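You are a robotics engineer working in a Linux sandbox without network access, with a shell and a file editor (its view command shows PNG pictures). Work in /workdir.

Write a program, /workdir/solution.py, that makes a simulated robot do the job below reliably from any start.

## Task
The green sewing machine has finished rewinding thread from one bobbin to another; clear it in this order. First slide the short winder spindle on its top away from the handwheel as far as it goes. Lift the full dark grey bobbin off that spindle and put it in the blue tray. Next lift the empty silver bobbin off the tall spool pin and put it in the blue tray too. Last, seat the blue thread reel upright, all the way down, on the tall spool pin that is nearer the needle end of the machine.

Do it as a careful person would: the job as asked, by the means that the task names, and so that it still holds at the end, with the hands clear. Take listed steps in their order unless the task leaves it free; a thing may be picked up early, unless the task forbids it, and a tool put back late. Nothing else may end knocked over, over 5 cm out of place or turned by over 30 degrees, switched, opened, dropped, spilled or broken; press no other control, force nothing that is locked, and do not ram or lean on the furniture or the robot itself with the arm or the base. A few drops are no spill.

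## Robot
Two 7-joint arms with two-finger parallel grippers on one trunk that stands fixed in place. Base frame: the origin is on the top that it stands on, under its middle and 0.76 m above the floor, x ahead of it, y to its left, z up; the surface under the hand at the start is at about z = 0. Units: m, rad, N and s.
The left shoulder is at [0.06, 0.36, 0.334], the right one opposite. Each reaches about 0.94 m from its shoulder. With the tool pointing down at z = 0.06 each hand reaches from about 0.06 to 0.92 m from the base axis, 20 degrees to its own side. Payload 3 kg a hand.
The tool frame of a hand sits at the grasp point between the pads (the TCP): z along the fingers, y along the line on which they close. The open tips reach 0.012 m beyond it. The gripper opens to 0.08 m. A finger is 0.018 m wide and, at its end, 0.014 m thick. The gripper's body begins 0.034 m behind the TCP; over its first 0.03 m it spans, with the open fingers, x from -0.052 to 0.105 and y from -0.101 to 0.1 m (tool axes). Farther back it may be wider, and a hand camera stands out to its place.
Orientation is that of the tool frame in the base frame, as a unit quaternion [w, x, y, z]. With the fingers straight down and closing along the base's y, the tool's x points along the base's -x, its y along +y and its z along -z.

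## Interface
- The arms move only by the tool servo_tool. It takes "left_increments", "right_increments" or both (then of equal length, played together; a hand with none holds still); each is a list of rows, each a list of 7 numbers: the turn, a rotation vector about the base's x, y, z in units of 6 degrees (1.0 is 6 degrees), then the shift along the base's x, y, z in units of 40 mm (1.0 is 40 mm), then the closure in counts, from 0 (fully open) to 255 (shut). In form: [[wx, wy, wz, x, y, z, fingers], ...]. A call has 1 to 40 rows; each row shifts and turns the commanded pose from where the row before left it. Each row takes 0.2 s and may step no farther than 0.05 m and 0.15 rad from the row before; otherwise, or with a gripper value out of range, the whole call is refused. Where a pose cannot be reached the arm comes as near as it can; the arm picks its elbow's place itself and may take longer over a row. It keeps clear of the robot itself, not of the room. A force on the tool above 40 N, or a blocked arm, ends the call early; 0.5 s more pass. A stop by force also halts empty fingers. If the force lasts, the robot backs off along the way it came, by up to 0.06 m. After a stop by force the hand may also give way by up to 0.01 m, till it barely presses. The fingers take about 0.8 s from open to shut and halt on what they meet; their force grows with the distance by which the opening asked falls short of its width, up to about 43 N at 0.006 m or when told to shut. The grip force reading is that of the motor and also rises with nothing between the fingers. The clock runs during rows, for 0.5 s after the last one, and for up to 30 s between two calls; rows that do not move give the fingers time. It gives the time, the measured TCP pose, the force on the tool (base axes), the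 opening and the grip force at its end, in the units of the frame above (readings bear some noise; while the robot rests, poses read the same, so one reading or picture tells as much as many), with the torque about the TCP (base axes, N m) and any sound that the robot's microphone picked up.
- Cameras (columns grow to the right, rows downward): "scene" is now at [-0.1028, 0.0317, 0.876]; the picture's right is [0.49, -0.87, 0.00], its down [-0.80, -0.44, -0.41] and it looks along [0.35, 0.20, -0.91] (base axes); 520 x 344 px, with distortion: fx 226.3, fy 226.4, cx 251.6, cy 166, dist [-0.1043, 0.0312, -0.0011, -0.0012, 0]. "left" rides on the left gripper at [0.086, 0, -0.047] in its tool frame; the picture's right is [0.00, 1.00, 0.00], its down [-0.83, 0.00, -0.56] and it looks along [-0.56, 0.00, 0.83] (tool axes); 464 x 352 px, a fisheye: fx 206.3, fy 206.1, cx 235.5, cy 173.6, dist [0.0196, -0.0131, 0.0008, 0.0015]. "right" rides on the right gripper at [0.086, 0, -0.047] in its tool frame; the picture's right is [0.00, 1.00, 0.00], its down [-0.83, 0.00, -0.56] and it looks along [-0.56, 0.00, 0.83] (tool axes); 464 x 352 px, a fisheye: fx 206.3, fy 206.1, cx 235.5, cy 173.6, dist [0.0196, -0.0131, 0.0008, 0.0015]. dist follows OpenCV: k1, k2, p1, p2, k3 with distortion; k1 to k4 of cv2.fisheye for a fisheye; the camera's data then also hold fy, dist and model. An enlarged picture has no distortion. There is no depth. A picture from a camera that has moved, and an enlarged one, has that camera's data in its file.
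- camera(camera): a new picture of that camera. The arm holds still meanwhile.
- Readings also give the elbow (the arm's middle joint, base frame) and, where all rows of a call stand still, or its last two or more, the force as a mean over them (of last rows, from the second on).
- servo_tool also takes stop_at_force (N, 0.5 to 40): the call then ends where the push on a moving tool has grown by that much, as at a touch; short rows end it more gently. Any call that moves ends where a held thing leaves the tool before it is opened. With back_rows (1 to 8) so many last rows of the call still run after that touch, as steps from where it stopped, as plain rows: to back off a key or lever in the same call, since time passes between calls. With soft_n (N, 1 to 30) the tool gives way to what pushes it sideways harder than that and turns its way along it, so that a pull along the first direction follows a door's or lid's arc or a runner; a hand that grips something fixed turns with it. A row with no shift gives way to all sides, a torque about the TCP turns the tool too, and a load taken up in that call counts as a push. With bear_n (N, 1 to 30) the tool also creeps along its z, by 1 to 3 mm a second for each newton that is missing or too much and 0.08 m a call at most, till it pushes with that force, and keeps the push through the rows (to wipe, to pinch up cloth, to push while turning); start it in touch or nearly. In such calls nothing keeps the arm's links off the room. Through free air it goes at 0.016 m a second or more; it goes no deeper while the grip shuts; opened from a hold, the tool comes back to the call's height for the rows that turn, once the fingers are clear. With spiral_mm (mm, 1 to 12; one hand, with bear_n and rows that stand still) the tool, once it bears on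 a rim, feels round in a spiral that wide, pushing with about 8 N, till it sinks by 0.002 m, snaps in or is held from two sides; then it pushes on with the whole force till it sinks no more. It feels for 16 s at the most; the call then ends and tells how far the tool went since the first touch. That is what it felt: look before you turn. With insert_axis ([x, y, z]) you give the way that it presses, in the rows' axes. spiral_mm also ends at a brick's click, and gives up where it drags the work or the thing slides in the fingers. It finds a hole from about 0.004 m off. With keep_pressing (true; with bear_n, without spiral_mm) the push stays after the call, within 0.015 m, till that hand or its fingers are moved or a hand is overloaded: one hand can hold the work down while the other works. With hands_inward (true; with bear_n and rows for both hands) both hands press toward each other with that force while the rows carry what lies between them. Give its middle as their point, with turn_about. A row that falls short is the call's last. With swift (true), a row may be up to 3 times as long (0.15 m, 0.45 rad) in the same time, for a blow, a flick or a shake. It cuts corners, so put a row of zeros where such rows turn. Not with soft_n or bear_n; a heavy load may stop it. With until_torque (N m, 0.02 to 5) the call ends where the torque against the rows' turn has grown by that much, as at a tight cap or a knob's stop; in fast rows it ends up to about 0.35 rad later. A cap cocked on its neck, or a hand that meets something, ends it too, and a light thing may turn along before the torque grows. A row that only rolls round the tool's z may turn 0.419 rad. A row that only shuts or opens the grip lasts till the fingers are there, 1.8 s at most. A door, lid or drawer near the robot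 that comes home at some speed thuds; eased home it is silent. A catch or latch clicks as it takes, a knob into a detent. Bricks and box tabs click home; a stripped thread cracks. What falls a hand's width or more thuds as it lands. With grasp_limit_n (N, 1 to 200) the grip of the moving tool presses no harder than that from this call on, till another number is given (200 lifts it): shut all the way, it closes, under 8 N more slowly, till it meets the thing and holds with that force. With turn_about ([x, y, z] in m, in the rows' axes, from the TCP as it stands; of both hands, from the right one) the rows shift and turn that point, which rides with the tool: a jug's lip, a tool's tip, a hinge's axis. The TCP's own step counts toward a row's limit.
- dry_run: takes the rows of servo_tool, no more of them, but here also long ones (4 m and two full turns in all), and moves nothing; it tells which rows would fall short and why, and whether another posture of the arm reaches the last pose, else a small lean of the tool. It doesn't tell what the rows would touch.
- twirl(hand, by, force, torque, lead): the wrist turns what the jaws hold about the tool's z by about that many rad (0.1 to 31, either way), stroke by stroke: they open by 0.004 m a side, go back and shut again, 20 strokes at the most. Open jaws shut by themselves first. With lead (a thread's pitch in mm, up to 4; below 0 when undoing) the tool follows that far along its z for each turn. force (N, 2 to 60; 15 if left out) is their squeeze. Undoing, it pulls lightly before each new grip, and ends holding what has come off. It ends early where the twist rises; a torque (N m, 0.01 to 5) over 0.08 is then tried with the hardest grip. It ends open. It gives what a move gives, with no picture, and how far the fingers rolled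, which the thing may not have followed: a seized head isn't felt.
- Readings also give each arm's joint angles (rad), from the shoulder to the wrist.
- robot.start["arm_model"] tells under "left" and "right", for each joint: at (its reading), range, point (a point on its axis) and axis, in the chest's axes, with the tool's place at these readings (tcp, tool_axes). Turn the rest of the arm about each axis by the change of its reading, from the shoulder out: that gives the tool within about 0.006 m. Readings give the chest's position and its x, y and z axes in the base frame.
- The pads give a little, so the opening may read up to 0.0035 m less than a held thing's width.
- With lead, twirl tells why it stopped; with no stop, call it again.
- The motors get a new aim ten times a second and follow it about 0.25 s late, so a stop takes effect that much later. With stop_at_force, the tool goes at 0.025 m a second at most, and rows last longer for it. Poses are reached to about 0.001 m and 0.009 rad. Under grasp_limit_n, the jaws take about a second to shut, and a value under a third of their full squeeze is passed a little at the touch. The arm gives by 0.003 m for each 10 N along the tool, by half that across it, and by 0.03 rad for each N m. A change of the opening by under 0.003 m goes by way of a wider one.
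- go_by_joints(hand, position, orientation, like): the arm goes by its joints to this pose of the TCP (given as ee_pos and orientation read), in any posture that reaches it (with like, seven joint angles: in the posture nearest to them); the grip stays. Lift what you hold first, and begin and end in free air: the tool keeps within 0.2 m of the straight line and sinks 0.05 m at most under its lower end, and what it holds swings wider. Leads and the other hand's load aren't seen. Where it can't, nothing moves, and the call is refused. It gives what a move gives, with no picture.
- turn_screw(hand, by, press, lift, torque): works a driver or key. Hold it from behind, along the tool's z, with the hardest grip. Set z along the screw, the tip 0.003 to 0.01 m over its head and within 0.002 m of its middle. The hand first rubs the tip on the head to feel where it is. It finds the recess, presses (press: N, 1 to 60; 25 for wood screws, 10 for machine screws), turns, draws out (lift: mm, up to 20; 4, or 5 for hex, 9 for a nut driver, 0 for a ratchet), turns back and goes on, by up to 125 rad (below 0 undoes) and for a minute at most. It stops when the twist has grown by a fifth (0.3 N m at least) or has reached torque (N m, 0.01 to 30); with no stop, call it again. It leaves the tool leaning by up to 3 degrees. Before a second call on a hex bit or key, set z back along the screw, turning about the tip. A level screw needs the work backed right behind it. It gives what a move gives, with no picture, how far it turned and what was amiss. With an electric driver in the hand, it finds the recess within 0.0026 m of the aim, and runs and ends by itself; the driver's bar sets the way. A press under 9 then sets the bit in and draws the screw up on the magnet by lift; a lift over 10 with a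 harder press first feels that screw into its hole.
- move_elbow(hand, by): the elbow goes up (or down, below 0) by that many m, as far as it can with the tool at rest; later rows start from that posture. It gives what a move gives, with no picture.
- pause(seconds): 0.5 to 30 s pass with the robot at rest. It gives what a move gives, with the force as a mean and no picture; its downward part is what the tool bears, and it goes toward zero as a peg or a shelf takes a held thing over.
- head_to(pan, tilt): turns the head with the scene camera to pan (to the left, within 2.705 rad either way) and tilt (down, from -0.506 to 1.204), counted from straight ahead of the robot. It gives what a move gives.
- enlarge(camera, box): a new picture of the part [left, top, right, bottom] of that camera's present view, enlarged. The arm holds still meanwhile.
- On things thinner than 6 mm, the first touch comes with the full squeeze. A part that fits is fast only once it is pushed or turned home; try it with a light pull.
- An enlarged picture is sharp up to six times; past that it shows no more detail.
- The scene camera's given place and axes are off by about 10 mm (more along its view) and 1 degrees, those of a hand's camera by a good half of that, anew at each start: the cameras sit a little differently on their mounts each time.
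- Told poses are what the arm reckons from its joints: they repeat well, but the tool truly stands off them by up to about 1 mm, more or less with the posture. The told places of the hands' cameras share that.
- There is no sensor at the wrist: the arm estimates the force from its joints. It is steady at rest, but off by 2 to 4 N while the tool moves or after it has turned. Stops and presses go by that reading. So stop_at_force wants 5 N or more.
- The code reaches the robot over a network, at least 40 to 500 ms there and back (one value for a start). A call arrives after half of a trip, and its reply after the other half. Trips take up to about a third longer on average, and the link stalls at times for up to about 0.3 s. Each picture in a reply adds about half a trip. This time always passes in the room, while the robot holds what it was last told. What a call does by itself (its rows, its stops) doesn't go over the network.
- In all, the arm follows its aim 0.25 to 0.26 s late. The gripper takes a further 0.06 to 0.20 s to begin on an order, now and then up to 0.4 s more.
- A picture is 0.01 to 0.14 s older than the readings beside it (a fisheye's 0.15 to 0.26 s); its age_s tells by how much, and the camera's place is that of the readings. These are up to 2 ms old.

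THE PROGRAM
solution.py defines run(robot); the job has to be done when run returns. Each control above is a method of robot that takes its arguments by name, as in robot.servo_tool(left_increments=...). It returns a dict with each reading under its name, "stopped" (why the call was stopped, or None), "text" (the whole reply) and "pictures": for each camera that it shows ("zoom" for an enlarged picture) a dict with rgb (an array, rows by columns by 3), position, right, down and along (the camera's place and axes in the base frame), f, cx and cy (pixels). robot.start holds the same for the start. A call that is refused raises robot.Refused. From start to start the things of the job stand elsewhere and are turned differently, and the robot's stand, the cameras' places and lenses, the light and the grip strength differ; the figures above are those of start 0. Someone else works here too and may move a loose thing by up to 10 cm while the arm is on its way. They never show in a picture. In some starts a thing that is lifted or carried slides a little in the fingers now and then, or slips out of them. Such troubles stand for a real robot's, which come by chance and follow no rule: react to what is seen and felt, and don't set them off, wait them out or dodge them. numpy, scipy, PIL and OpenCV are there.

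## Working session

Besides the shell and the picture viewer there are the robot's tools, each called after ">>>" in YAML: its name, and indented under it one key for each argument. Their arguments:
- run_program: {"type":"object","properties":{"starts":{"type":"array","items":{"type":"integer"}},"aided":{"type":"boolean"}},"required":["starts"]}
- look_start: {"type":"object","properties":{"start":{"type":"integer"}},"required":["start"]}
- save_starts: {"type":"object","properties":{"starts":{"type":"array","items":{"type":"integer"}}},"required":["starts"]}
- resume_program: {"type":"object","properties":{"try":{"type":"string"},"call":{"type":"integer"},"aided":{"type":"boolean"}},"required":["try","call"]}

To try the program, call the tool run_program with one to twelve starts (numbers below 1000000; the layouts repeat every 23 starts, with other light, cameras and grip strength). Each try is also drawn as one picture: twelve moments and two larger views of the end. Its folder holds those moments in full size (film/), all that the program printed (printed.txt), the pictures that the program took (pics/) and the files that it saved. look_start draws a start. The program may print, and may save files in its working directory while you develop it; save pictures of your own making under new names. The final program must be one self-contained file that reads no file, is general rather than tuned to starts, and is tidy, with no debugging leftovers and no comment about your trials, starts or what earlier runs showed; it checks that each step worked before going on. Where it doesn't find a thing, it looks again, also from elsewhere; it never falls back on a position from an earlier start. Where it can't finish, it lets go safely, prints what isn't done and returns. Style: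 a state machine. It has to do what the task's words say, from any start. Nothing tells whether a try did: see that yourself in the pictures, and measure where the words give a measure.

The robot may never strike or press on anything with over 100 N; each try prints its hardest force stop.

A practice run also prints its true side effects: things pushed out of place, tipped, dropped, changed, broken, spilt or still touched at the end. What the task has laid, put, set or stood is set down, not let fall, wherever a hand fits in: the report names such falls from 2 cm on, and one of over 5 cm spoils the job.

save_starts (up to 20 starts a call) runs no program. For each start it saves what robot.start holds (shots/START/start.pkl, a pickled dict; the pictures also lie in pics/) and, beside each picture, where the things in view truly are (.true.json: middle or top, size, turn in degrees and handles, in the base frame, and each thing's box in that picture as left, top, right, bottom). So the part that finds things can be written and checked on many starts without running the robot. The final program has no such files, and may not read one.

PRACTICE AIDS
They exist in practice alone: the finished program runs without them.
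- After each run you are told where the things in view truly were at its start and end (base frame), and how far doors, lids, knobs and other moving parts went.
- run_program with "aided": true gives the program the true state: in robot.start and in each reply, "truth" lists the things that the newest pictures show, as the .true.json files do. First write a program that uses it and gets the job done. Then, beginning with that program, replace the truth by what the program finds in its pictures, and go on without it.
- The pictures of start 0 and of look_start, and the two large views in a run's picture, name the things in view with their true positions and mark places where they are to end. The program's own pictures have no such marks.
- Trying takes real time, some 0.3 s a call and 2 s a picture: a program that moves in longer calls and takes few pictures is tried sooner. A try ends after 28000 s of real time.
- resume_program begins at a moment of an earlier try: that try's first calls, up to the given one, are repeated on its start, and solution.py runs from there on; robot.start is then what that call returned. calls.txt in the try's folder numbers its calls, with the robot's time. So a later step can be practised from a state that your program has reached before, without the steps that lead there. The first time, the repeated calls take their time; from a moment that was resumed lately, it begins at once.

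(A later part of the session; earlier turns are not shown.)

```bash
cd /workdir; cat src/b_plan.py src/c_robot.py
```

```text
# ---------------------------------------------------------------- the robot's shape, and ways round the things

# Balls that cover the right arm's links: link, place from the shoulder at zero joint angles, radius.
LINK_BALLS = np.array([
    (1, 0, -.075, 0, .058), (1, 0, -.03, 0, .058), (1, 0, -.03, -.07, .06), (1, 0, 0, -.12, .06),
    (1, 0, 0, -.17, .06), (2, 0, .03, 0, .058), (2, 0, .075, 0, .058), (2, 0, .04, .07, .06), (2, 0, 0, .12, .06),
    (2, 0, 0, .17, .06), (3, 0, 0, .216, .06), (3, .02, .01, .256, .06), (3, .0825, .06, .316, .055),
    (3, .0825, .02, .316, .055), (4, .0825, -.02, .316, .055), (4, .0825, -.06, .316, .055),
    (4, .01, -.01, .376, .058), (4, 0, 0, .411, .058), (5, 0, 0, .48, .058), (5, 0, .04, .52, .045),
    (5, 0, .075, .56, .036), (5, 0, .085, .6, .036), (5, 0, .09, .645, .042), (5, 0, .08, .7, .054),
    (5, 0, .04, .7, .052), (6, 0, -.005, .7, .052), (6, -.045, 0, .69, .052), (6, -.088, 0, .665, .048),
    (6, -.088, 0, .71, .048), (6, -.088, 0, .745, .047), (7, -.088, 0, .775, .047)])
# Balls that cover the hand without its fingers, in the tool frame: body, wrist, cable, camera, rear box.
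HAND_BALLS = np.array(
    [(0, y, -.052, .018) for y in np.linspace(-.084, .084, 9)]
    + [(0, y, -.088, .023) for y in np.linspace(-.08, .08, 7)]
    + [(0, side * .066, -.126, .025) for side in (-1, 1)] + [(0, side * .09, -.115, .015) for side in (-1, 1)]
    + [(0, 0, -.105, .034), (.093, 0, -.058, .02), (.065, 0, -.08, .012)]
    + [(-.04, y, z, .017) for y in (-.01, .01) for z in (-.065, -.087)])
# Space left to the other things on the table (machine frame), and to all things until the machine is found.
CLUTTER_BOXES = [((-0.27, -1.2, 0.0), (0.5, -0.68, 0.2)), ((0.16, -0.68, 0.0), (0.5, -0.29, 0.14)),
                 ((0.02, 0.22, 0.0), (0.5, 1.0, 0.11)), ((-0.5, 0.4, 0.0), (0.02, 1.0, 0.1)),
                 ((-0.25, -0.74, 0.0), (0.07, -0.45, 0.012))]
UNSEEN_BOX = ((0.2, -1.0, 0.0), (1.0, 1.0, 0.37))
JOINT_MARGIN = 0.1
ROOMY = 0.025
LEAST_ROOM = 0.002
SNUG_ROOM = -0.004  # within what the balls and boxes stand out from the real shapes
JOINT_MOVE_GAPS = np.array([0.03, 0.03, 0.015])


def length(vectors):
    return np.sqrt(np.einsum("...i,...i", vectors, vectors))


def box_distance(points, low, high):
    return length(points - np.clip(points, low, high))


def rod_distance(points, start, end):
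    span = np.subtract(end, start)
    along = np.clip((points - start) @ span / (span @ span), 0.0, 1.0)
    return length(points - start - along[..., None] * span)


def balls_distance(points, centres, radii):
    return (cdist(points.reshape(-1, 3), centres) - radii).min(axis=1).reshape(points.shape[:-1])


class Chain:
    """Kinematics of one arm. Every method takes a batch of postures."""

    def __init__(self, start, side):
        model = start["arm_model"][side]
        chest, axes = np.array(start["chest position"]), np.array(start["chest axes"])
        self.rest = np.array(model["at"])
        self.low, self.high = np.array(model["range"]).T
        self.points = np.array(model["point"]) @ axes + chest
        self.axes = unit(np.array(model["axis"]) @ axes)
        self.tcp = np.array(model["tcp"]) @ axes + chest
        self.tool = Rotation.from_matrix((np.array(model["tool_axes"]) @ axes).T).as_matrix()
        self.shoulder = self.points[0]
        self.crosses = np.cross(np.eye(3), self.axes[:, None, :])
        self.ball_link = LINK_BALLS[:, 0].astype(int) - 1
        upright = LINK_BALLS[:, 1:4] * (1, -1 if side == "left" else 1, 1) + self.shoulder
        turns, shifts = self.links(np.zeros((1, 7)))
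        self.ball_rest = np.einsum("kji,kj->ki", turns[0, self.ball_link], upright - shifts[0, self.ball_link])

    def links(self, q):
        """How far each link has turned and shifted from where the model has it."""
        turns, shifts = np.empty((len(q), 7, 3, 3)), np.empty((len(q), 7, 3))
        turn, shift = np.eye(3)[None], np.zeros((1, 3))
        for i, cross in enumerate(self.crosses):
            angle = (q[:, i] - self.rest[i])[:, None, None]
            joint = np.eye(3) + np.sin(angle) * cross + (1 - np.cos(angle)) * (cross @ cross)
            shift = shift + (turn @ (self.points[i] - joint @ self.points[i])[..., None])[..., 0]
            turn = turn @ joint
            turns[:, i], shifts[:, i] = turn, shift
        return turns, shifts

    def tool_pose(self, q):
        turns, shifts = self.links(q)
        return turns[:, 6] @ self.tcp + shifts[:, 6], turns[:, 6] @ self.tool

    def solve(self, q, position, axes, steps, bounded=False):
        """Least-norm steps toward a tool pose, as the servo takes them. Gives the postures and which arrived."""
        for step in range(steps + 1):
            turns, shifts = self.links(q)
            tcp = turns[:, 6] @ self.tcp + shifts[:, 6]
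            twist = Rotation.from_matrix(axes @ np.swapaxes(turns[:, 6] @ self.tool, 1, 2)).as_rotvec()
            error = np.hstack([position - tcp, twist])
            if step == steps:
                break
            joint_axes = (turns @ self.axes[..., None])[..., 0]
            joint_points = (turns @ self.points[..., None])[..., 0] + shifts
            jacobian = np.concatenate([np.cross(joint_axes, tcp[:, None] - joint_points), joint_axes], axis=2)
            pull = np.linalg.solve(np.swapaxes(jacobian, 1, 2) @ jacobian + 1e-4 * np.eye(6), error[..., None])
            q = q + np.clip((jacobian @ pull)[..., 0], -0.5, 0.5)
            if bounded:
                q = np.clip(q, self.low + JOINT_MARGIN, self.high - JOINT_MARGIN)
        return q, np.abs(error * (1, 1, 1, 0.2, 0.2, 0.2)).max(axis=1) < 0.001

    def slack(self, q):
        return np.minimum(q - self.low, self.high - q).min(axis=1)

    def balls(self, q, tool_balls):
        """Centres and radii of the balls of the links, followed by those that ride with the tool."""
        turns, shifts = self.links(q)
        links = (turns[:, self.ball_link] @ self.ball_rest[..., None])[..., 0] + shifts[:, self.ball_link]
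        tcp = turns[:, 6] @ self.tcp + shifts[:, 6]
        riding = tool_balls[:, :3] @ np.swapaxes(turns[:, 6] @ self.tool, 1, 2) + tcp[:, None]
        return np.concatenate([links, riding], axis=1), np.r_[LINK_BALLS[:, 4], tool_balls[:, 3]]


def finger_balls(opening, shortened=0.0):
    return np.array([(0, side * (opening / 2 + out), z - shortened, radius) for side in (-1, 1)
                     for out, z, radius in ((0.007, 0.003, 0.012), (0.01, -0.01, 0.012), (0.017, -0.025, 0.014))])


@dataclass
class Reach:
    """A way to work at a place: the hand's attitude there, the posture above it, and the room on the way down."""
    place: np.ndarray
    yaw: float
    lean: float
    rise: float
    entry: np.ndarray
    room: float

    @property
    def axes(self):
        return attitude(self.yaw, self.lean)


def choices(places, yaws, leans):
    """Every combination of a TCP place, a yaw and a lean, as rows of five numbers."""
    return np.array([(*place, yaw, lean) for place in np.atleast_2d(places) for yaw in yaws for lean in leans])


class Planner:
    """Finds postures and joint paths for one arm that keep clear of the robot and of the things known."""

    def __init__(self, chain, tool_balls, other_chain, other_balls, machine, tray, reel):
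        self.chain, self.tool_balls = chain, np.vstack([HAND_BALLS, tool_balls])
        self.feet = [at_height(c.shoulder, 0.0) for c in (chain, other_chain)]
        self.other_balls, self.machine, self.tray, self.reel = other_balls, machine, tray, reel
        self.random = np.random.default_rng()

    def gaps(self, q):
        """For each posture, the room left by the table, by the things on it, and by the robot itself.
        The last is also negative near a joint's end."""
        centres, radii = self.chain.balls(q, self.tool_balls)
        elbow, wrist = np.searchsorted(self.chain.ball_link, (2, 4))
        points, sizes = centres[:, elbow:], radii[elbow:]
        own_shoulder = np.min([length(centres[:, wrist:] - centres[:, i, None]) - radii[i] - 0.005
                               for i in range(elbow)], axis=0)
        robot = [box_distance(points, (-0.14, -0.035, 0.06), (0.072, 0.035, 0.115)),
                 rod_distance(points, (0, 0, 0), (0, 0, 0.03)) - 0.056,
                 rod_distance(points, (0.005, 0, 0.11), (-0.135, 0, 0.87)) - 0.026,
                 length(points - (-0.12, 0, 0.9)) - 0.11,
                 balls_distance(points, *self.other_balls) - 0.018]
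        for foot in self.feet:
            robot.append(box_distance(points - foot, (-0.155, -0.096, 0.0), (0.03, 0.096, 0.022)))
            robot.append(box_distance(points - foot, (-0.135, -0.072, 0.0), (0.0, 0.072, 0.1)))
            robot.append(rod_distance(points - foot, (0, 0, -0.05), (0, 0, 0.17)) - 0.093)
        if self.machine:
            local = self.machine.inward(points)
            things = [box_distance(local, low, high) for low, high in MACHINE_BOXES + CLUTTER_BOXES]
            things += [rod_distance(local, pin, pin + PIN_TOP_Z * UP) for pin in (NEEDLE_PIN, WHEEL_PIN)]
        else:
            things = [box_distance(points, *UNSEEN_BOX)]
        if self.tray:
            things.append(box_distance(self.tray.inward(points), *TRAY_BOX))
        if self.reel:
            ends = [self.reel.middle + side * (REEL_HEIGHT / 2 - 0.008) * self.reel.axis for side in (-1, 1)]
            things.append(rod_distance(points, *ends) - REEL_RADIUS - 0.003)
        return np.c_[2 * (points[..., 2] - sizes).min(axis=1) - 0.02,
                     (np.min(things, axis=0) - sizes).min(axis=1),
                     np.min([(np.min(robot, axis=0) - sizes).min(axis=1),
                             (own_shoulder - radii[wrist:]).min(axis=1),
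                             0.2 * (self.chain.slack(q) - JOINT_MARGIN / 2)], axis=0)]

    def follow(self, q, position, axes, way, turn=np.zeros(3)):
        """The postures in which a straight servo move by `way` and `turn` ends, and the least gaps along it."""
        gaps = self.gaps(q)
        steps = int(np.ceil(max(1, length(way).max() / 0.02, length(turn).max() / 0.08)))
        for share in np.linspace(0, 1, steps + 1)[1:]:
            turned = Rotation.from_rotvec(share * turn).as_matrix() @ axes
            q, arrived = self.chain.solve(q, position + share * way, turned, 2)
            gaps = np.minimum(gaps, np.where(arrived[:, None], self.gaps(q), -1.0))
        return q, gaps

    def direct_reach(self, now, options, rise, bonus):
        """The best way to one of the options that begins with a straight servo move; None if all are cramped."""
        q = np.tile(now, (len(options), 1))
        position, axes = self.chain.tool_pose(q)
        above, axes_there = options[:, :3] + rise * UP, attitude(options[:, 3], options[:, 4])
        turn = Rotation.from_matrix(axes_there @ np.swapaxes(axes, 1, 2)).as_rotvec()
        entry, gaps = self.follow(q, position, axes, above - position, turn)
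        room = np.minimum(gaps, self.follow(entry, above, axes_there, -rise * UP)[1]).min(axis=1)
        best = np.argmax(np.minimum(room, ROOMY) + bonus)
        reach = Reach(options[best, :3], *options[best, 3:], rise, entry[best], room[best])
        return reach if reach.room > ROOMY / 2 else None

    def reaches(self, now, options, rise, bonus=0.0, play=0.0, least_room=LEAST_ROOM):
        """Ways to come straight down by `rise` to one of the options (see choices), the best first.
        Random postures are tried, and the best of them varied, in yaw and lean too by about `play`."""
        chain, random = self.chain, self.random
        count = int(np.clip(8 * len(options), 200, 1800))
        tried = np.c_[options, np.broadcast_to(bonus, len(options))][random.integers(len(options), size=count)]
        q = random.uniform((-0.6, -0.7, -1.0, 1.4, -2.4, 0.2, -3.3), (2.0, 0.9, 1.2, 2.8, 2.4, 2.2, 1.8), (count, 7))
        q[::3, :6] = now[:6]
        kept = np.empty((0, 22))
        for search in range(8 if play else 5):
            places, axes = tried[:, :3], attitude(tried[:, 3], tried[:, 4])
            q, good = chain.solve(q, places, axes, 14 if search == 0 else 6, bounded=True)
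            good &= (self.gaps(q).min(axis=1) > -0.015) & (q[:, 1] > -1.0) & (np.abs(q[:, 2]) < 1.6)
            if good.any():
                entry, gaps = self.follow(q[good], places[good], axes[good], rise * UP)
                room = gaps.min(axis=1)
                merit = (np.minimum(room, ROOMY) + 0.5 * np.minimum(gaps[:, 1], ROOMY) + tried[good, 5]
                         + 0.01 * np.minimum(chain.slack(q[good]), 0.5) - 0.003 * length(entry - now))
                kept = np.vstack([kept, np.c_[merit, room, tried[good], q[good], entry]])
                kept = kept[np.argsort(-kept[:, 0])]
                _, firsts = np.unique(np.round(kept[:, 8:15] / 0.3), axis=0, return_index=True)
                kept = kept[np.sort(firsts)[:60]]
            if not len(kept):
                return []
            parents = kept[(len(kept) * random.random(count // 5) ** 2).astype(int)]
            tried, q = parents[:, 2:8], parents[:, 8:15] + random.normal(0, 0.25, (len(parents), 7))
            tried[:, 3:5] += random.normal(0, play, (len(parents), 2))
            tried[:, 4] = np.clip(tried[:, 4], options[:, 4].min(), options[:, 4].max())
        return [Reach(row[2:5], row[5], row[6], rise, row[15:], row[1]) for row in kept if row[1] >= least_room]

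    def way_up(self, q):
        """How far the hand should rise from this posture to have room for a joint move, and the posture there."""
        def worth(gaps):
            return np.minimum(gaps, JOINT_MOVE_GAPS + 0.003).sum()

        position, axes = self.chain.tool_pose(q[None])
        gaps = self.gaps(q[None])[0]
        best, least = (worth(gaps), 0.0, q), np.minimum(gaps, 0.008) - 0.004
        for height in np.arange(0.02, 0.29, 0.02):
            (q,), arrived = self.chain.solve(q[None], position + height * UP, axes, 3)
            gaps = self.gaps(q[None])[0]
            if not arrived[0] or (gaps < least).any():
                break
            if worth(gaps) > best[0] + 0.002:
                best = worth(gaps), height, q
        return best[1:]

    def free(self, start, end, margin):
        shares = np.linspace(0, 1, 2 + int(np.abs(end - start).max() / 0.02))[1:, None]
        return (self.gaps(start + shares * (end - start)) >= margin).all()

    def margin(self, start, goal):
        return np.minimum(JOINT_MOVE_GAPS, self.gaps(np.array([start, goal])).min(axis=0) - 0.003)

    def path(self, start, goal):
        """Postures from start to goal, joined by straight joint moves that keep clear; None if none is found."""
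        margin = self.margin(start, goal)
        if self.free(start, goal, margin):
            return [goal]
        trees = [[(start, None)], [(goal, None)]]
        low = np.maximum(np.minimum(start, goal) - 0.9, self.chain.low + JOINT_MARGIN)
        high = np.minimum(np.maximum(start, goal) + 0.9, self.chain.high - JOINT_MARGIN)
        for attempt in range(700):
            growing, other = trees[attempt % 2], trees[1 - attempt % 2]
            tip = self.grow(growing, self.random.uniform(low, high), margin, 1)
            met = tip and self.grow(other, tip[0], margin, 20)
            if met and np.allclose(met[0], tip[0]):
                halves = [[], []]
                for half, node in zip(halves, (met, tip) if attempt % 2 else (tip, met)):
                    while node:
                        half.append(node[0])
                        node = node[1]
                return self.shorten(halves[0][::-1] + halves[1][1:], margin)[1:]
        return None

    def grow(self, tree, target, margin, steps):
        node = tree[np.argmin(np.linalg.norm([q for q, _ in tree] - target, axis=1))]
        newest = None
        for _ in range(steps):
            distance = np.linalg.norm(target - node[0])
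            q = node[0] + (target - node[0]) * min(1.0, 0.35 / max(distance, 1e-9))
            if not self.free(node[0], q, margin):
                break
            newest = node = (q, node)
            tree.append(node)
            if distance <= 0.35:
                break
        return newest

    def shorten(self, path, margin):
        """Drops the corners that aren't needed and pulls the rest toward the straight way."""
        for _ in range(6):
            i = 0
            while i < len(path) - 2:
                j = next(j for j in range(len(path) - 1, i, -1) if j == i + 1 or self.free(path[i], path[j], margin))
                path = path[:i + 1] + path[j:]
                i += 1
            for i in range(1, len(path) - 1):
                for joints in list(np.eye(7)) + [np.ones(7)]:
                    q = path[i] + 0.4 * joints * ((path[i - 1] + path[i + 1]) / 2 - path[i])
                    if self.free(path[i - 1], q, margin) and self.free(q, path[i + 1], margin):
                        path[i] = q
        return path


# ---------------------------------------------------------------- cameras and arms

class Picture:
    """A picture with the place of its camera; rows of `axes` are its right, its down and its line of sight.
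    `hand` is the hand that stands in the way, if any: its position, axes and opening, and whether it holds a thing."""

    def __init__(self, data, position, axes, cast=np.zeros(3), hand=None):
        self.data, self.position, self.axes, self.cast, self.hand = data, position, axes, cast, hand
        self.size = np.array(np.shape(data["rgb"])[1::-1])

    @cached_property
    def tones(self):
        """For each pixel, in logarithms: its brightness, its green over red, and its blue over green."""
        smooth = cv2.GaussianBlur(np.asarray(self.data["rgb"], np.float32), (0, 0), 0.8)
        red, green, blue = np.moveaxis(np.log(smooth + 10), -1, 0)
        return (np.dstack([(red + green + blue) / 3, green - red, blue - green]) - self.cast).astype(np.float32)

    def colour_cast(self):
        """The tint of the bright, nearly grey parts of the picture, which are mostly the robot itself."""
        tones = self.tones.reshape(-1, 3)
        pale = (tones[:, 0] > np.percentile(tones[:, 0], 60)) & (np.abs(tones[:, 1:]).max(axis=1) < 0.3)
        return np.median(tones[pale], axis=0) * (0, 1, 1) if pale.any() else np.zeros(3)

    def shows(self, points):
        pixels = self.pixels(points)
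        shown = ((pixels > 1) & (pixels < self.size - 2)).all(axis=-1)
        if self.hand:
            position, axes, opening, loaded = self.hand
            eye, rays = (self.position - position) @ axes, (points - self.position) @ axes
            for face in (-0.01, 0.01):
                _, y, z = np.moveaxis(eye + rays * (face - eye[0]) / np.minimum(rays[..., :1], -1e-6), -1, 0)
                out = np.abs(y) - opening / 2
                finger = (z < 0.012 + 0.008 * loaded) & (out < 0.016 - 0.6 * np.minimum(z + 0.003, 0.0))
                shown &= ~(finger & (loaded | (out > -0.001))) & (z > -0.034)
        return shown

    def pixels(self, points):
        x, y, z = np.moveaxis((np.asarray(points) - self.position) @ self.axes.T, -1, 0)
        data, off_axis = self.data, np.maximum(np.hypot(x, y), 1e-9)
        if data.get("model") == "fisheye":
            angle = np.arctan2(off_axis, z)
            scale = angle * np.polyval([*data["dist"][::-1], 1.0], angle ** 2) / off_axis
            x, y = x * scale, y * scale
        else:
            z = np.maximum(z, 0.4 * off_axis)
            x, y = x / z, y / z
            if "dist" in data:
                k1, k2, p1, p2, k3 = data["dist"]
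                square = x * x + y * y
                scale = np.polyval([k3, k2, k1, 1.0], square)
                x, y = (x * scale + 2 * p1 * x * y + p2 * (square + 2 * x * x),
                        y * scale + 2 * p2 * x * y + p1 * (square + 2 * y * y))
        return np.stack([data["f"] * x + data["cx"], data.get("fy", data["f"]) * y + data["cy"]], axis=-1)


class Link:
    """The robot, with its newest readings."""

    def __init__(self, robot):
        self.robot, self.readings = robot, dict(robot.start)

    def call(self, name, **arguments):
        try:
            reply = getattr(self.robot, name)(**arguments)
        except self.robot.Refused as refusal:
            raise Refusal(f"{name} was refused: {refusal}") from None
        self.readings.update(reply)
        return reply


class Camera:
    """One camera. `error` is how it sits off its told place: a turn and a shift in its own axes."""

    def __init__(self, link, name):
        self.link, self.name, self.error = link, name, np.zeros(6)
        self.lens = link.readings["pictures"][name]
        self.cast = Picture(self.lens, *self.told(self.lens)).colour_cast()

    @staticmethod
    def told(data):
        return np.array(data["position"]), np.array([data["right"], data["down"], data["along"]])

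    def place(self):
        return self.told(self.lens)

    def corrected(self, position, axes):
        return position + self.error[3:] @ axes, Rotation.from_rotvec(self.error[:3]).as_matrix() @ axes

    def picture(self, data):
        return Picture(data, *self.corrected(*self.told(data)), self.cast)

    def wide(self):
        self.lens = self.link.call("camera", camera=self.name)["pictures"][self.name]
        return self.picture(self.lens)

    def zoom(self, point, span):
        """An enlarged picture that shows what lies within `span` of the point."""
        view = Picture(self.lens, *self.corrected(*self.place()))
        size = view.size
        half = np.clip(view.data["f"] * span / np.linalg.norm(point - view.position), size[0] / 12, size[1] / 2 - 1)
        half = half * size / size[1] if self.name == "scene" else np.array([half, half])
        middle = np.clip(view.pixels(point), half, size - half)
        box = [int(edge) for edge in np.r_[middle - half, middle + half]]
        return self.picture(self.link.call("enlarge", camera=self.name, box=box)["pictures"]["zoom"])


class HandCamera(Camera):
    def __init__(self, arm):
        super().__init__(arm.link, arm.side)
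        position, axes = self.told(self.lens)
        self.arm, self.calibrated = arm, False
        self.mount, self.mount_axes = (position - arm.position) @ arm.axes, axes @ arm.axes

    def place(self):
        return self.arm.position + self.arm.axes @ self.mount, self.mount_axes @ self.arm.axes.T

    def picture(self, data):
        picture, arm = super().picture(data), self.arm
        picture.hand = arm.position, arm.axes, arm.opening, bool(arm.load)
        return picture

    def close_up(self, point, span):
        """An enlarged picture for things that the hand doesn't hide, such as its own fingers and what they hold."""
        picture = self.zoom(point, span)
        picture.hand = None
        return picture


@dataclass
class Load:
    """A thing in the fingers. It can be set down when the hand has this lean; its foot is then `depth` under the TCP,
    or up to `slack` lower if it has slid. `seatable` marks a grip in which the reel can be put on the pin."""
    name: str
    radius: float
    lean: float
    depth: float
    slack: float = 0.012
    seatable: bool = False

    @property
    def opening(self):
        """How wide the fingers open to take it or let it go."""
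        return 2 * self.radius + 0.017

    @property
    def balls(self):
        down = -UP @ attitude(0, self.lean)
        return np.array([(*(drop * down), self.radius + 0.003)
                         for drop in np.linspace(0, self.depth + self.slack / 2 - self.radius, 3)])


class Arm:
    """An arm with its hand. `load` is what the fingers carry, if anything."""

    def __init__(self, link, side):
        self.link, self.side, self.closure, self.load = link, side, 0, None
        self.chain = Chain(link.readings, side)
        self.camera = HandCamera(self)

    def reading(self, name):
        return np.array(self.link.readings[f"{self.side}_{name}"])

    @property
    def position(self):
        return self.reading("ee_pos")

    @property
    def axes(self):
        return Rotation.from_quat(np.roll(self.reading("orientation"), -1)).as_matrix()

    @property
    def joints(self):
        return self.reading("joint angles")

    @property
    def opening(self):
        return float(self.reading("gripper_width"))

    @property
    def riding(self):
        """Balls that cover the fingers and their load, in the tool frame."""
        return np.vstack([finger_balls(self.opening), *([self.load.balls] if self.load else [])])

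    def increments(self, rows):
        return {f"{self.side}_increments": [[*map(float, np.degrees(row[:3]) / 6), *map(float, row[3:] / 0.04),
                                             self.closure] for row in rows]}

    def can_shift(self, way):
        reply = self.link.call("dry_run", **self.increments([np.r_[0, 0, 0, way / 16]] * 16))
        return "fall short" not in reply["text"]

    def servo(self, rows, **options):
        """Plays rows of a turn and a shift. Tells whether a touch ended them early."""
        reply = self.link.call("servo_tool", **self.increments(rows), **options)
        self.check_load()
        if any("out of reach" in key for key in reply):
            raise Setback(f"the {self.side} hand fell short of its aim")
        return bool(reply["stopped"])

    def check_load(self):
        if self.load and self.opening < 0.007:
            load, self.load = self.load, None
            raise Setback(f"the {load.name} is no longer between the fingers")

    def shift(self, way, step=0.02, turn=np.zeros(3), **options):
        count = int(np.clip(np.ceil(max(np.linalg.norm(way) / step, np.linalg.norm(turn) / 0.08)), 1, 39))
        return self.servo([np.r_[turn, way] / count] * count + [np.zeros(6)], **options)

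    def move(self, position, axes, step=0.02, **options):
        return self.shift(position - self.position, step, Rotation.from_matrix(axes @ self.axes.T).as_rotvec(),
                          **options)

    def glide(self, position, axes, step=0.02, **options):
        """A straight move through what should be free air."""
        if self.move(position, axes, step, **options):
            raise Setback(f"the {self.side} hand met something on its way")

    def open(self, width):
        self.load, self.closure = None, int(round(255 * (1 - width / 0.08)))
        self.servo([np.zeros(6)])

    def holds(self, radius):
        return -0.0052 < self.opening - 2 * radius < 0.0025

    def grip(self, radius):
        """Shuts the fingers. Tells whether they hold a thing of that radius."""
        self.closure = 255
        self.servo([np.zeros(6)], grasp_limit_n=GRIP_N)
        return self.holds(radius)

    def lift(self, load, height):
        self.load = load
        if self.shift(height * UP, 0.005, stop_at_force=15):
            self.load = None
            raise Setback(f"the {load.name} does not come free")

    def set_down(self, reach, opening):
        """Lowers the load till it stands at the reach's place, lets go and rises."""
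        self.glide(reach.place + (self.load.slack + 0.013) * UP, reach.axes, 0.01)
        for _ in range(3):
            self.shift((reach.place[2] - 0.009 - self.position[2]) * UP, 0.002, stop_at_force=6)
            if self.position[2] < reach.place[2] + 0.004:
                break
        if self.position[2] > reach.place[2] + self.load.slack:
            raise Setback(f"the {self.load.name} met something above its place")
        self.open(opening)
        self.shift(0.07 * UP, 0.01)

    def travel(self, goal):
        """A straight move of the joints toward the goal, as far as the tool's path is nearly straight too.
        Where that is refused, the servo covers a short piece of the way. Tells whether the goal was reached."""
        postures = np.linspace(self.joints, goal, 17)
        places, axes = self.chain.tool_pose(postures)
        ends = [end for end in range(1, 17) if rod_distance(places[:end], places[0], places[end] + 1e-6).max() < 0.04]
        # With the upper arm upright the first and third joints share an axis, and a pose doesn't fix their angles.
        end = max(ends, key=lambda end: (end == 16 or abs(postures[end, 1]) > 0.12, end))
        try:
            reply = self.link.call("go_by_joints", hand=self.side, position=places[end].tolist(),
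                                   orientation=np.roll(Rotation.from_matrix(axes[end]).as_quat(), 1).tolist(),
                                   like=postures[end].tolist())
        except Refusal:
            end = max(1, min(end, int(16 * 0.35 / np.abs(goal - self.joints).max())))
            self.glide(places[end], axes[end])
        else:
            self.check_load()
            if reply["stopped"]:
                raise Setback(f"the {self.side} arm was stopped: {reply['stopped']}")
        return end == 16
```

```bash
cd /workdir; cat src/d1_fit.py src/d2_see.py
```

```text
# ---------------------------------------------------------------- fitting outlines to pictures

# An outline is an array with a row for each of its points: the point, the direction in which the outline runs there,
# the step in tones (see Picture.tones) expected from its right to its left as the camera sees it, and 1 if the point
# should be in view. With a step of zeros any edge will do.
ANY_EDGE = np.zeros(3)
BRIGHTER, GREENER, BLUER = np.eye(3)
TONE_WEIGHTS = np.array([1.0, 1.5, 1.5], np.float32)
FAINTEST_EDGE = 0.06


def ring(centre, radius, step=ANY_EDGE, count=48, axes=np.eye(3), arc=(0.0, 360.0)):
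    """A circle round the third of the axes; seen from that side, its inside is on the left."""
    angles = np.radians(arc[0] + (np.arange(count) + 0.5) / count * (arc[1] - arc[0]))
    across, along = np.c_[np.cos(angles), np.sin(angles)], np.c_[-np.sin(angles), np.cos(angles)]
    return np.c_[centre + radius * across @ axes[:, :2].T, along @ axes[:, :2].T, np.tile([*step, 1], (count, 1))]


def line(start, end, step=ANY_EDGE, count=12):
    span = np.subtract(end, start)
    return np.c_[start + np.outer((np.arange(count) + 0.5) / count, span), np.tile([*unit(span), *step, 1], (count, 1))]


def rectangle(half, z, step):
    """The sides of a level rectangle without its corners; seen from above, its inside is on the left."""
    corners = np.c_[np.array([(-1, -1), (1, -1), (1, 1), (-1, 1)]) * half, np.full(4, z)]
    return np.vstack([line(0.9 * a + 0.1 * b, 0.1 * a + 0.9 * b, step, 22)
                      for a, b in zip(corners, np.roll(corners, -1, axis=0))])


def placed(outline, origin, axes=np.eye(3)):
    return np.c_[outline[:, :3] @ axes.T + origin, outline[:, 3:6] @ axes.T, outline[:, 6:]]


def sample(image, pixels):
    flat = np.resize(pixels, (-(-pixels.size // 2048), 1024, 2)).astype(np.float32)
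    values = cv2.remap(image, flat, None, cv2.INTER_LINEAR, borderMode=cv2.BORDER_REPLICATE)
    return values.reshape(-1, 3)[:pixels.size // 2].reshape(*pixels.shape[:-1], 3)


def traced(picture, outline, shifts=0.0):
    """The pixels of an outline, the normals toward its left, and which of its points are in view."""
    points = outline[:, :3] + shifts
    pixels = picture.pixels(points)
    along = unit(picture.pixels(points + 1e-4 * outline[:, 3:6]) - pixels + 1e-12)
    return pixels, along[..., ::-1] * (1, -1), picture.shows(points) & (outline[:, 9] > 0)


def edge_strength(tones, pixels, normals, steps, gap):
    """How strong an edge of the expected kind runs through each pixel; one that runs across counts against it."""
    def change(way):
        return (sample(tones, pixels + gap * way) - sample(tones, pixels - gap * way)) * TONE_WEIGHTS

    over, along = change(normals), change(normals[..., ::-1] * (1, -1))
    strength = np.where(steps.any(axis=-1), (over * steps).sum(axis=-1), np.linalg.norm(over, axis=-1))
    return np.maximum(strength - 0.7 * np.linalg.norm(along, axis=-1), 0.0)


def likely_shifts(picture, outline, radius, count=3, plane=np.eye(3)[:2]):
    """Shifts of the outline within a plane, up to `radius`, at which the picture has edges like it; best first."""
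    outline = outline[outline[:, 9] > 0]
    outline = outline[::1 + len(outline) // (130 if radius < 0.1 else 36)]
    middle = outline[:, :3].mean(axis=0)
    scale = max(np.linalg.norm(picture.pixels(middle + 0.001 * way) - picture.pixels(middle)) for way in plane) / 0.001
    blur = max(1.0, scale * min(radius / 28, np.ptp(outline[:, :3], axis=0).max() / 16))
    tones = cv2.GaussianBlur(picture.tones, (0, 0), 0.7 * blur)
    ticks = np.arange(-radius, radius, 1.2 * blur / scale)
    shifts = np.stack(np.meshgrid(ticks, ticks), axis=-1) @ plane
    score = np.zeros(shifts.shape[:2], np.float32)
    for row in range(len(ticks)):
        pixels, normals, shown = traced(picture, outline, shifts[row, :, None])
        strength = edge_strength(tones, pixels, normals, outline[:, 6:9], blur)
        score[row] = (shown * strength / (strength + 2 * FAINTEST_EDGE)).mean(axis=-1)
    peaks = score == cv2.dilate(score, np.ones((5, 5)))
    return shifts[peaks][np.argsort(-score[peaks])[:count]]


def edges_near(picture, outline, span):
    """Which points of the outline have an edge within `span` pixels; where that edge is; and the normals there."""
    pixels, normals, shown = traced(picture, outline)
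    offsets = np.arange(-span - 1, span + 1.01, 0.25)
    strength = edge_strength(picture.tones, pixels[:, None] + offsets[:, None] * normals[:, None],
                             np.repeat(normals[:, None], len(offsets), axis=1), outline[:, None, 6:9], 1.2)
    crests = (strength > FAINTEST_EDGE) & (strength >= cv2.dilate(strength, np.ones((1, 7))))
    crests &= (np.abs(offsets) <= span) & shown[:, None]
    appeal = crests * np.sqrt(strength) * np.exp(-0.5 * (offsets / span) ** 2)
    return crests.any(axis=1), pixels + offsets[appeal.argmax(axis=1), None] * normals, normals


def share_seen(picture, outline):
    """The share of the outline in view that has an edge under it. At least half of the outline counts as in view."""
    in_view = max(traced(picture, outline)[2].sum(), outline[:, 9].sum() / 2, 1)
    return edges_near(picture, outline, 1.5)[0].sum() / in_view


def fit(picture, shape, guesses, play, spans=(6, 4, 2.5, 2)):
    """Adjusts the numbers from which `shape` makes an outline, each by about its `play`, till the outline lies on
    edges of the picture. Gives the numbers that come of the best guess, and the share of the outline seen there."""
    best = np.asarray(guesses[0], float), 0.0
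    for guess in guesses:
        numbers = guess = np.asarray(guess, float)
        for span in spans:
            seen, targets, normals = edges_near(picture, shape(numbers), span)

            def misfit(trial):
                gaps = ((picture.pixels(shape(trial)[:, :3]) - targets) * normals).sum(axis=1)[seen]
                return np.r_[np.sign(gaps) * np.sqrt(np.log1p((4 * gaps / span) ** 2)), (trial - guess) / play]

            numbers = least_squares(misfit, numbers, x_scale=np.array(play), max_nfev=12).x
        best = max(best, (numbers, share_seen(picture, shape(numbers))), key=lambda result: result[1])
    return best


def locate(picture, outline, place, radius, rise_play=1e-5, count=3):
    """Finds an outline that keeps its turn, within `radius` of a place. Gives where, and the share seen."""
    guesses = place + likely_shifts(picture, placed(outline, place), radius, count)
    return fit(picture, lambda origin: placed(outline, origin), guesses, (0.003, 0.003, rise_play))


def patches(picture, colour, middle, radius, pitch):
    """The patches of a colour on the level plane round `middle`, the largest first, as arrays of places."""
    ticks = np.arange(-radius, radius, pitch)
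    points = middle + np.stack(np.meshgrid(ticks, ticks), axis=-1) @ np.eye(3)[:2]
    mask = colour(*np.moveaxis(sample(picture.tones, picture.pixels(points)), -1, 0)) & picture.shows(points)
    _, labels, stats, _ = cv2.connectedComponentsWithStats(
        cv2.morphologyEx(mask.astype(np.uint8), cv2.MORPH_OPEN, np.ones((3, 3))))
    return [points[labels == label] for label in 1 + np.argsort(-stats[1:, cv2.CC_STAT_AREA])[:6]]


def bounding_frame(patch):
    """The frame in the middle of the least rectangle round a patch, with its y along the longer side."""
    middle, size, angle = cv2.minAreaRect(patch[:, :2].astype(np.float32))
    return Frame(*middle, (angle + 90 * (size[0] > size[1]) + 90) % 180 - 90)


def fit_frame(picture, outline, frames, radius, size_play=1e-5):
    """Fits a thing that stands level, beginning within `radius` of each of the frames. `outline` gives its outline
    for an eye's place, both in the thing's own frame."""
    def shape(numbers):
        frame = Frame(*numbers[:3])
        return placed(outline(frame.inward(picture.position)), at_height(numbers, 0.0), numbers[3] * frame.axes)

    starts = [np.array([frame.x, frame.y, frame.yaw, 1.0]) for frame in frames]
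    guesses = [start + (*shift, 0.0) for start in starts for shift in likely_shifts(picture, shape(start), radius, 2)]
    numbers, seen = fit(picture, shape, guesses, (0.01, 0.01, 5.0, size_play), (12, 6, 4, 2.5, 2))
    return Frame(*numbers[:3]), seen


# ---------------------------------------------------------------- what the things look like

# Edges of a finger that face the hand's camera: both ends (tool x, distance from the pad's face, tool z; in mm),
# and whether it is brighter on their left.
FINGER_EDGES = [((9, 9.2, 9.3), (9, 9.2, -4.5), 1), ((9, 14.2, 9), (9, 14.2, -4.5), 0),
                ((9, 1, 9.9), (9, 13.5, 9.9), 0), ((9, 0.5, -5.5), (9, 6.5, -5.5), 1),
                ((9, 16.4, -6.3), (9, 23.6, -19.3), 0), ((9, 8.5, -6.8), (9, 16.9, -20.5), 0),
                ((7, 8.1, -5.5), (-7, 8.1, -5.5), 1), ((-8.5, 0.5, -5.5), (-8.5, 6.5, -5.5), 0)]
FELT = ring(np.zeros(3), SEAT_RADIUS, -GREENER, 32)
DECK_MIDDLE = np.array([-0.024, -0.013, DECK_Z])
DECK_EDGES = [((-0.0668, 0.16), (-0.0668, -0.19), 30), ((-0.06, -0.196), (0.012, -0.196), 8),
              ((0.019, -0.19), (0.019, 0.1), 26), ((0.008, 0.17), (-0.06, 0.17), 8)]
DECK = np.vstack([line((*start, 0.276), (*end, 0.276), GREENER, count) for start, end, count in DECK_EDGES]
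                 + [placed(FELT, pin + SEAT_Z * UP) for pin in (WHEEL_PIN, NEEDLE_PIN)])
TRAY_RIM = rectangle(TRAY_HALF, TRAY_RIM_Z - 0.001, unit(GREENER + BLUER))
TRAY_FOOT = rectangle(TRAY_HALF - 0.003, 0.001, unit(GREENER + BLUER))
# The upper flange of a bobbin that lies flat: one of its six windows, and the whole of it.
BOBBIN_WINDOW = placed(np.vstack([ring(np.zeros(3), 0.0084, count=4, arc=(-20, 20)),
                                  ring(np.zeros(3), 0.0053, count=2, arc=(-14, 14)),
                                  line((0.0055, 0.0019, 0), (0.0074, 0.003, 0), count=2),
                                  line((0.0055, -0.0019, 0), (0.0074, -0.003, 0), count=2)]), BOBBIN_HEIGHT * UP)
BOBBIN_FLANGE = np.vstack([ring(BOBBIN_HEIGHT * UP, BOBBIN_RADIUS)]
                          + [placed(BOBBIN_WINDOW, np.zeros(3), Frame(0, 0, yaw).axes) for yaw in range(0, 360, 60)])


def machine_green(bright, green, blue):
    return (green > 0.14) & (blue < -0.06) & (blue > -0.5)


def tray_blue(bright, green, blue):
    return (green > 0.08) & (green + blue > 0.24) & (blue > 0.05)


def thread_blue(bright, green, blue):
    return (blue > 0.2) & (blue > 0.75 * green) & (green > 0.05)


def mount_error(picture, position, axes, opening):
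    """How a hand's camera sits off its told place (see Camera), from the fingers in its picture; None if unclear."""
    edges = [line(*(np.array(ends) / 1000 + (0, opening / 2, 0)) * (1, side, 1), side * step * BRIGHTER)
             for side in (1, -1) for *ends, step in FINGER_EDGES]
    fingers = placed(np.vstack(edges), position - picture.position, axes)

    def shape(error):
        turn = picture.axes.T @ Rotation.from_rotvec(error[:3]).as_matrix() @ picture.axes
        return placed(placed(fingers, -error[3:] @ picture.axes), picture.position, turn)

    starts = [np.r_[0, 0, 0, 0, 0, depth] for depth in np.arange(-0.015, 0.016, 0.006)]
    guesses = [start - np.r_[0, 0, 0, picture.axes @ shift] for start in starts
               for shift in likely_shifts(picture, shape(start), 0.018, 1, picture.axes[:2])]
    error, seen = fit(picture, shape, guesses, (0.002, 0.002, 0.01, 0.005, 0.005, 0.005))
    return error if seen > 0.55 else None


def find_machine(picture):
    """Roughly the middle of the machine: that of the largest green patch."""
    found = patches(picture, machine_green, np.array([0.4, 0.0, 0.23]), 0.9, 0.006)
    return found[0].mean(axis=0) if found and len(found[0]) > 400 else None


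def find_deck(picture, middle):
    """The machine's frame, from a picture taken above it. The spool pins tell its two ends apart."""
    found = patches(picture, machine_green, at_height(middle, DECK_Z), 0.35, 0.003)
    if not found:
        return None
    box = bounding_frame(found[0])
    turned = [Frame(box.x, box.y, yaw) for yaw in (box.yaw, box.yaw + 180)]
    guesses = [Frame(*frame.outward(-DECK_MIDDLE)[:2], frame.yaw) for frame in turned]
    frame, seen = fit_frame(picture, lambda eye: DECK, guesses, 0.04)
    return frame if seen > 0.5 else None


def tray_outline(eye):
    """On each side the rim or the foot, whichever the eye sees farther out."""
    rim_cast = eye + (TRAY_RIM[:, :3] - eye) * (eye[2] / (eye[2] - TRAY_RIM[:, 2:3]))
    outward = np.cross(TRAY_RIM[:, 3:6], UP)
    return np.where(((rim_cast - TRAY_FOOT[:, :3]) * outward).sum(axis=1, keepdims=True) > 0, TRAY_RIM, TRAY_FOOT)


def find_tray(picture, middle, radius, expected=None):
    """The tray's frame. Of a tray that is where it was expected, less has to be in view."""
    if expected:
        frame, seen = fit_frame(picture, tray_outline, [expected], 0.012, 0.01)
        if seen > 0.4:
            return frame
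    for patch in patches(picture, tray_blue, at_height(middle, TRAY_RIM_Z), radius, 0.002)[:3]:
        box = bounding_frame(patch)
        frame, seen = fit_frame(picture, tray_outline, [box, Frame(box.x, box.y, box.yaw % 180 - 90)], 0.04, 0.015)
        if seen > 0.6:
            return frame
    return None


def tray_contents(picture, tray):
    """Places in the tray's frame, 1 mm apart, at which something covers its blue floor."""
    ticks = [np.arange(0.003 - half, half - 0.002, 0.001) for half in TRAY_FLOOR_HALF]
    places = np.stack([*np.meshgrid(*ticks), np.full((len(ticks[1]), len(ticks[0])), 0.012)], axis=-1)
    blueness = sample(picture.tones, picture.pixels(tray.outward(places)))[..., 1:].sum(axis=-1)
    covered = (blueness < 0.5 * np.percentile(blueness, 60)).astype(np.uint8)
    for operation in (cv2.MORPH_CLOSE, cv2.MORPH_OPEN):
        covered = cv2.morphologyEx(covered, operation, np.ones((5, 5)))
    return places[covered > 0][:, :2]


def bobbin_candidates(picture, foot, radius):
    """Places within `radius` of a place, and on its level, at which something round and grey may be a bobbin."""
    rim = ring(foot + BOBBIN_HEIGHT * UP, BOBBIN_RADIUS, unit(BLUER - GREENER), 24)
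    return foot + likely_shifts(picture, rim, radius, 20)


def find_bobbin(picture, foot, radius, least_seen=0.38):
    """The foot of what looks most like a bobbin lying flat within `radius` of a place."""
    def shape(numbers):
        return placed(BOBBIN_FLANGE, at_height(numbers, foot[2]), Frame(*numbers).axes)

    guesses = [np.r_[(foot + shift)[:2], yaw] for yaw in range(0, 60, 15)
               for shift in likely_shifts(picture, shape(np.r_[foot[:2], yaw]), radius, 2)]
    numbers, seen = fit(picture, shape, guesses, (0.002, 0.002, 8.0), (4, 2.5, 2))
    return at_height(numbers, foot[2]) if seen > least_seen else None


def shows_windows(picture, foot):
    """Tells a bobbin from other round things: the tones round its flange rise and fall six times."""
    circles = [ring(foot + BOBBIN_HEIGHT * UP, radius, count=72)[:, :3] for radius in (0.006, 0.0068, 0.0076)]
    tones = sample(picture.tones, picture.pixels(circles)).mean(axis=0) * TONE_WEIGHTS
    power = (np.abs(np.fft.rfft(tones, axis=0)) ** 2).sum(axis=1)
    return power[6::6].sum() > 0.4 * power[3:].sum()


def find_felt(picture, place):
    """The middle of the felt disc round a spool pin that stands near the given place."""
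    middle, seen = locate(picture, FELT, at_height(place, SEAT_Z), 0.012)
    return middle if seen > 0.55 else None


def tilted(tilt):
    return Rotation.from_rotvec([*tilt, 0.0]).apply(UP)


def reel_outline(top, axis, eye):
    """A reel as it is seen from the side of its top. Its first 72 points are those of the top flange and the hole."""
    view = eye - top
    aside = view - (view @ axis) * axis + 1e-9
    axes = np.c_[unit(aside), np.cross(axis, unit(aside)), axis]
    foot = top - REEL_HEIGHT * axis
    near = [ring(top, REEL_RADIUS, count=24, axes=axes, arc=(90, 270)),
            ring(top - REEL_FLANGE * axis, REEL_RADIUS, count=24, axes=axes, arc=(-90, 90)),
            ring(top, REEL_HOLE_RADIUS, -BRIGHTER, 24, axes)]
    far = np.vstack([ring(foot, REEL_RADIUS, count=20, axes=axes, arc=(-80, 80)),
                     ring(foot + REEL_FLANGE * axis, REEL_THREAD_RADIUS, -BRIGHTER, 20, axes, (-70, 70))])
    toward = eye - far[:, :3]
    crossing = far[:, :3] + toward * ((top - REEL_FLANGE * axis - far[:, :3]) @ axis / (toward @ axis))[:, None]
    far[:, 9] = np.linalg.norm(crossing - top + REEL_FLANGE * axis, axis=1) > REEL_RADIUS + 0.0005
    return np.vstack([*near, far])


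def lying_reel_outline(middle, yaw, eye):
    """A reel that lies along the given direction: both sides of its thread, and where that ends in view, which is at
    a flange's rim or at its inner face."""
    axis = Frame(0, 0, yaw).axes[:, 0]
    along, half = (eye - middle) @ axis, REEL_HEIGHT / 2 - REEL_FLANGE
    toward = unit(eye - middle - along * axis)
    axes = np.c_[toward, np.cross(axis, toward), axis]
    end, side = half * axis, REEL_THREAD_RADIUS * axes[:, 1]
    return np.vstack([part for sign in (1, -1) for part in (
        line(middle + sign * (side + 0.75 * end), middle + sign * (side - 0.75 * end), -BLUER, 16),
        ring(middle + sign * end, REEL_RADIUS if sign * along > half else REEL_THREAD_RADIUS, sign * BRIGHTER, 16,
             axes, (-60, 60)))])


def reel_candidates(picture, middle, radius):
    """Places within `radius` at which the reel may be: round white tops, and patches of its thread's blue."""
    top = np.vstack([ring(at_height(middle, REEL_HEIGHT), REEL_RADIUS, BLUER, 24),
                     ring(at_height(middle, REEL_HEIGHT), REEL_HOLE_RADIUS, -BRIGHTER, 8)])
    tops = list(at_height(middle, REEL_HEIGHT / 2) + likely_shifts(picture, top, radius, 4))
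    threads = patches(picture, thread_blue, at_height(middle, REEL_RADIUS), radius, 0.002)
    blues = [patch.mean(axis=0) for patch in threads if 40 < len(patch) < 700]
    return tops[:1] + blues[:3] + tops[1:]


def find_reel(picture, middle, radius, expect_lying=False):
    """The reel, standing or lying within `radius` of a place. Of one that is expected to lie, less has to fit."""
    def standing(place):
        return reel_outline(at_height(place, REEL_HEIGHT), UP, picture.position)

    def lying(numbers):
        return lying_reel_outline(numbers[:3], numbers[3], picture.position)

    guesses = (middle + likely_shifts(picture, standing(middle)[:72], radius))[:, :2]
    place, seen = fit(picture, standing, guesses, (0.003, 0.003))
    stands = share_seen(picture, standing(place)[:48]) > 0.6 and share_seen(picture, standing(place)[48:72]) > 0.5
    if not stands or seen < 0.65:
        for patch in patches(picture, thread_blue, at_height(middle, REEL_LYING_Z), radius + 0.03, 0.001)[:2]:
            box = bounding_frame(patch)
            guess = np.r_[box.x, box.y, REEL_LYING_Z, box.yaw + 90]
            guesses = [guess + (*shift, 0.0) for shift in likely_shifts(picture, lying(guess), 0.02)]
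            numbers, seen = fit(picture, lying, guesses, (0.005, 0.005, 0.001, 10.0), (12, 6, 4, 2.5))
            if seen > (0.5 if expect_lying else 0.7):
                return Reel(numbers[:3], Frame(0, 0, numbers[3]).axes[:, 0])
    return Reel(at_height(place, REEL_HEIGHT / 2), UP) if stands else None


def find_held_reel(picture, top):
    """A reel that is about upright, with its top at the given place or slid down from it."""
    def shape(numbers):
        return reel_outline(numbers[:3], tilted(numbers[3:]), picture.position)

    def end(top):
        return shape(np.r_[top, 0, 0])[:72]

    starts = top + np.outer(np.arange(-0.036, 0.005, 0.004), UP)
    top, seen = fit(picture, end, [start + likely_shifts(picture, end(start), 0.012, 1)[0] for start in starts],
                    [0.004] * 3)
    if seen < 0.5:
        return None
    guesses = [np.r_[top, 0, 0]] + [np.r_[top, tilt * picture.axes[0, :2]] for tilt in np.arange(-0.3, 0.31, 0.04)]
    guesses.sort(key=lambda guess: -edges_near(picture, shape(guess)[72:], 4)[0].sum())
    numbers, seen = fit(picture, shape, guesses[:3], (0.002, 0.002, 0.002, 0.04, 0.04))
    axis = tilted(numbers[3:])
    return Reel(numbers[:3] - REEL_HEIGHT / 2 * axis, axis) if seen > 0.6 else None


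def reel_height_on_pin(picture, pin):
    """How far above its seat a reel is on the spool pin with this foot; None if no reel is seen on it."""
    rim = ring(np.zeros(3), REEL_RADIUS)
    fits = [locate(picture, rim, at_height(pin, SEAT_Z + REEL_HEIGHT + rise), 0.006, 0.01, 2)
            for rise in (0.0, 0.012, 0.024, 0.036, 0.048)]
    top, seen = max((result for result in fits if np.linalg.norm((result[0] - pin)[:2]) < 0.006),
                    key=lambda result: result[1], default=(None, 0.0))
    return top[2] - SEAT_Z - REEL_HEIGHT if seen > 0.7 else None
```

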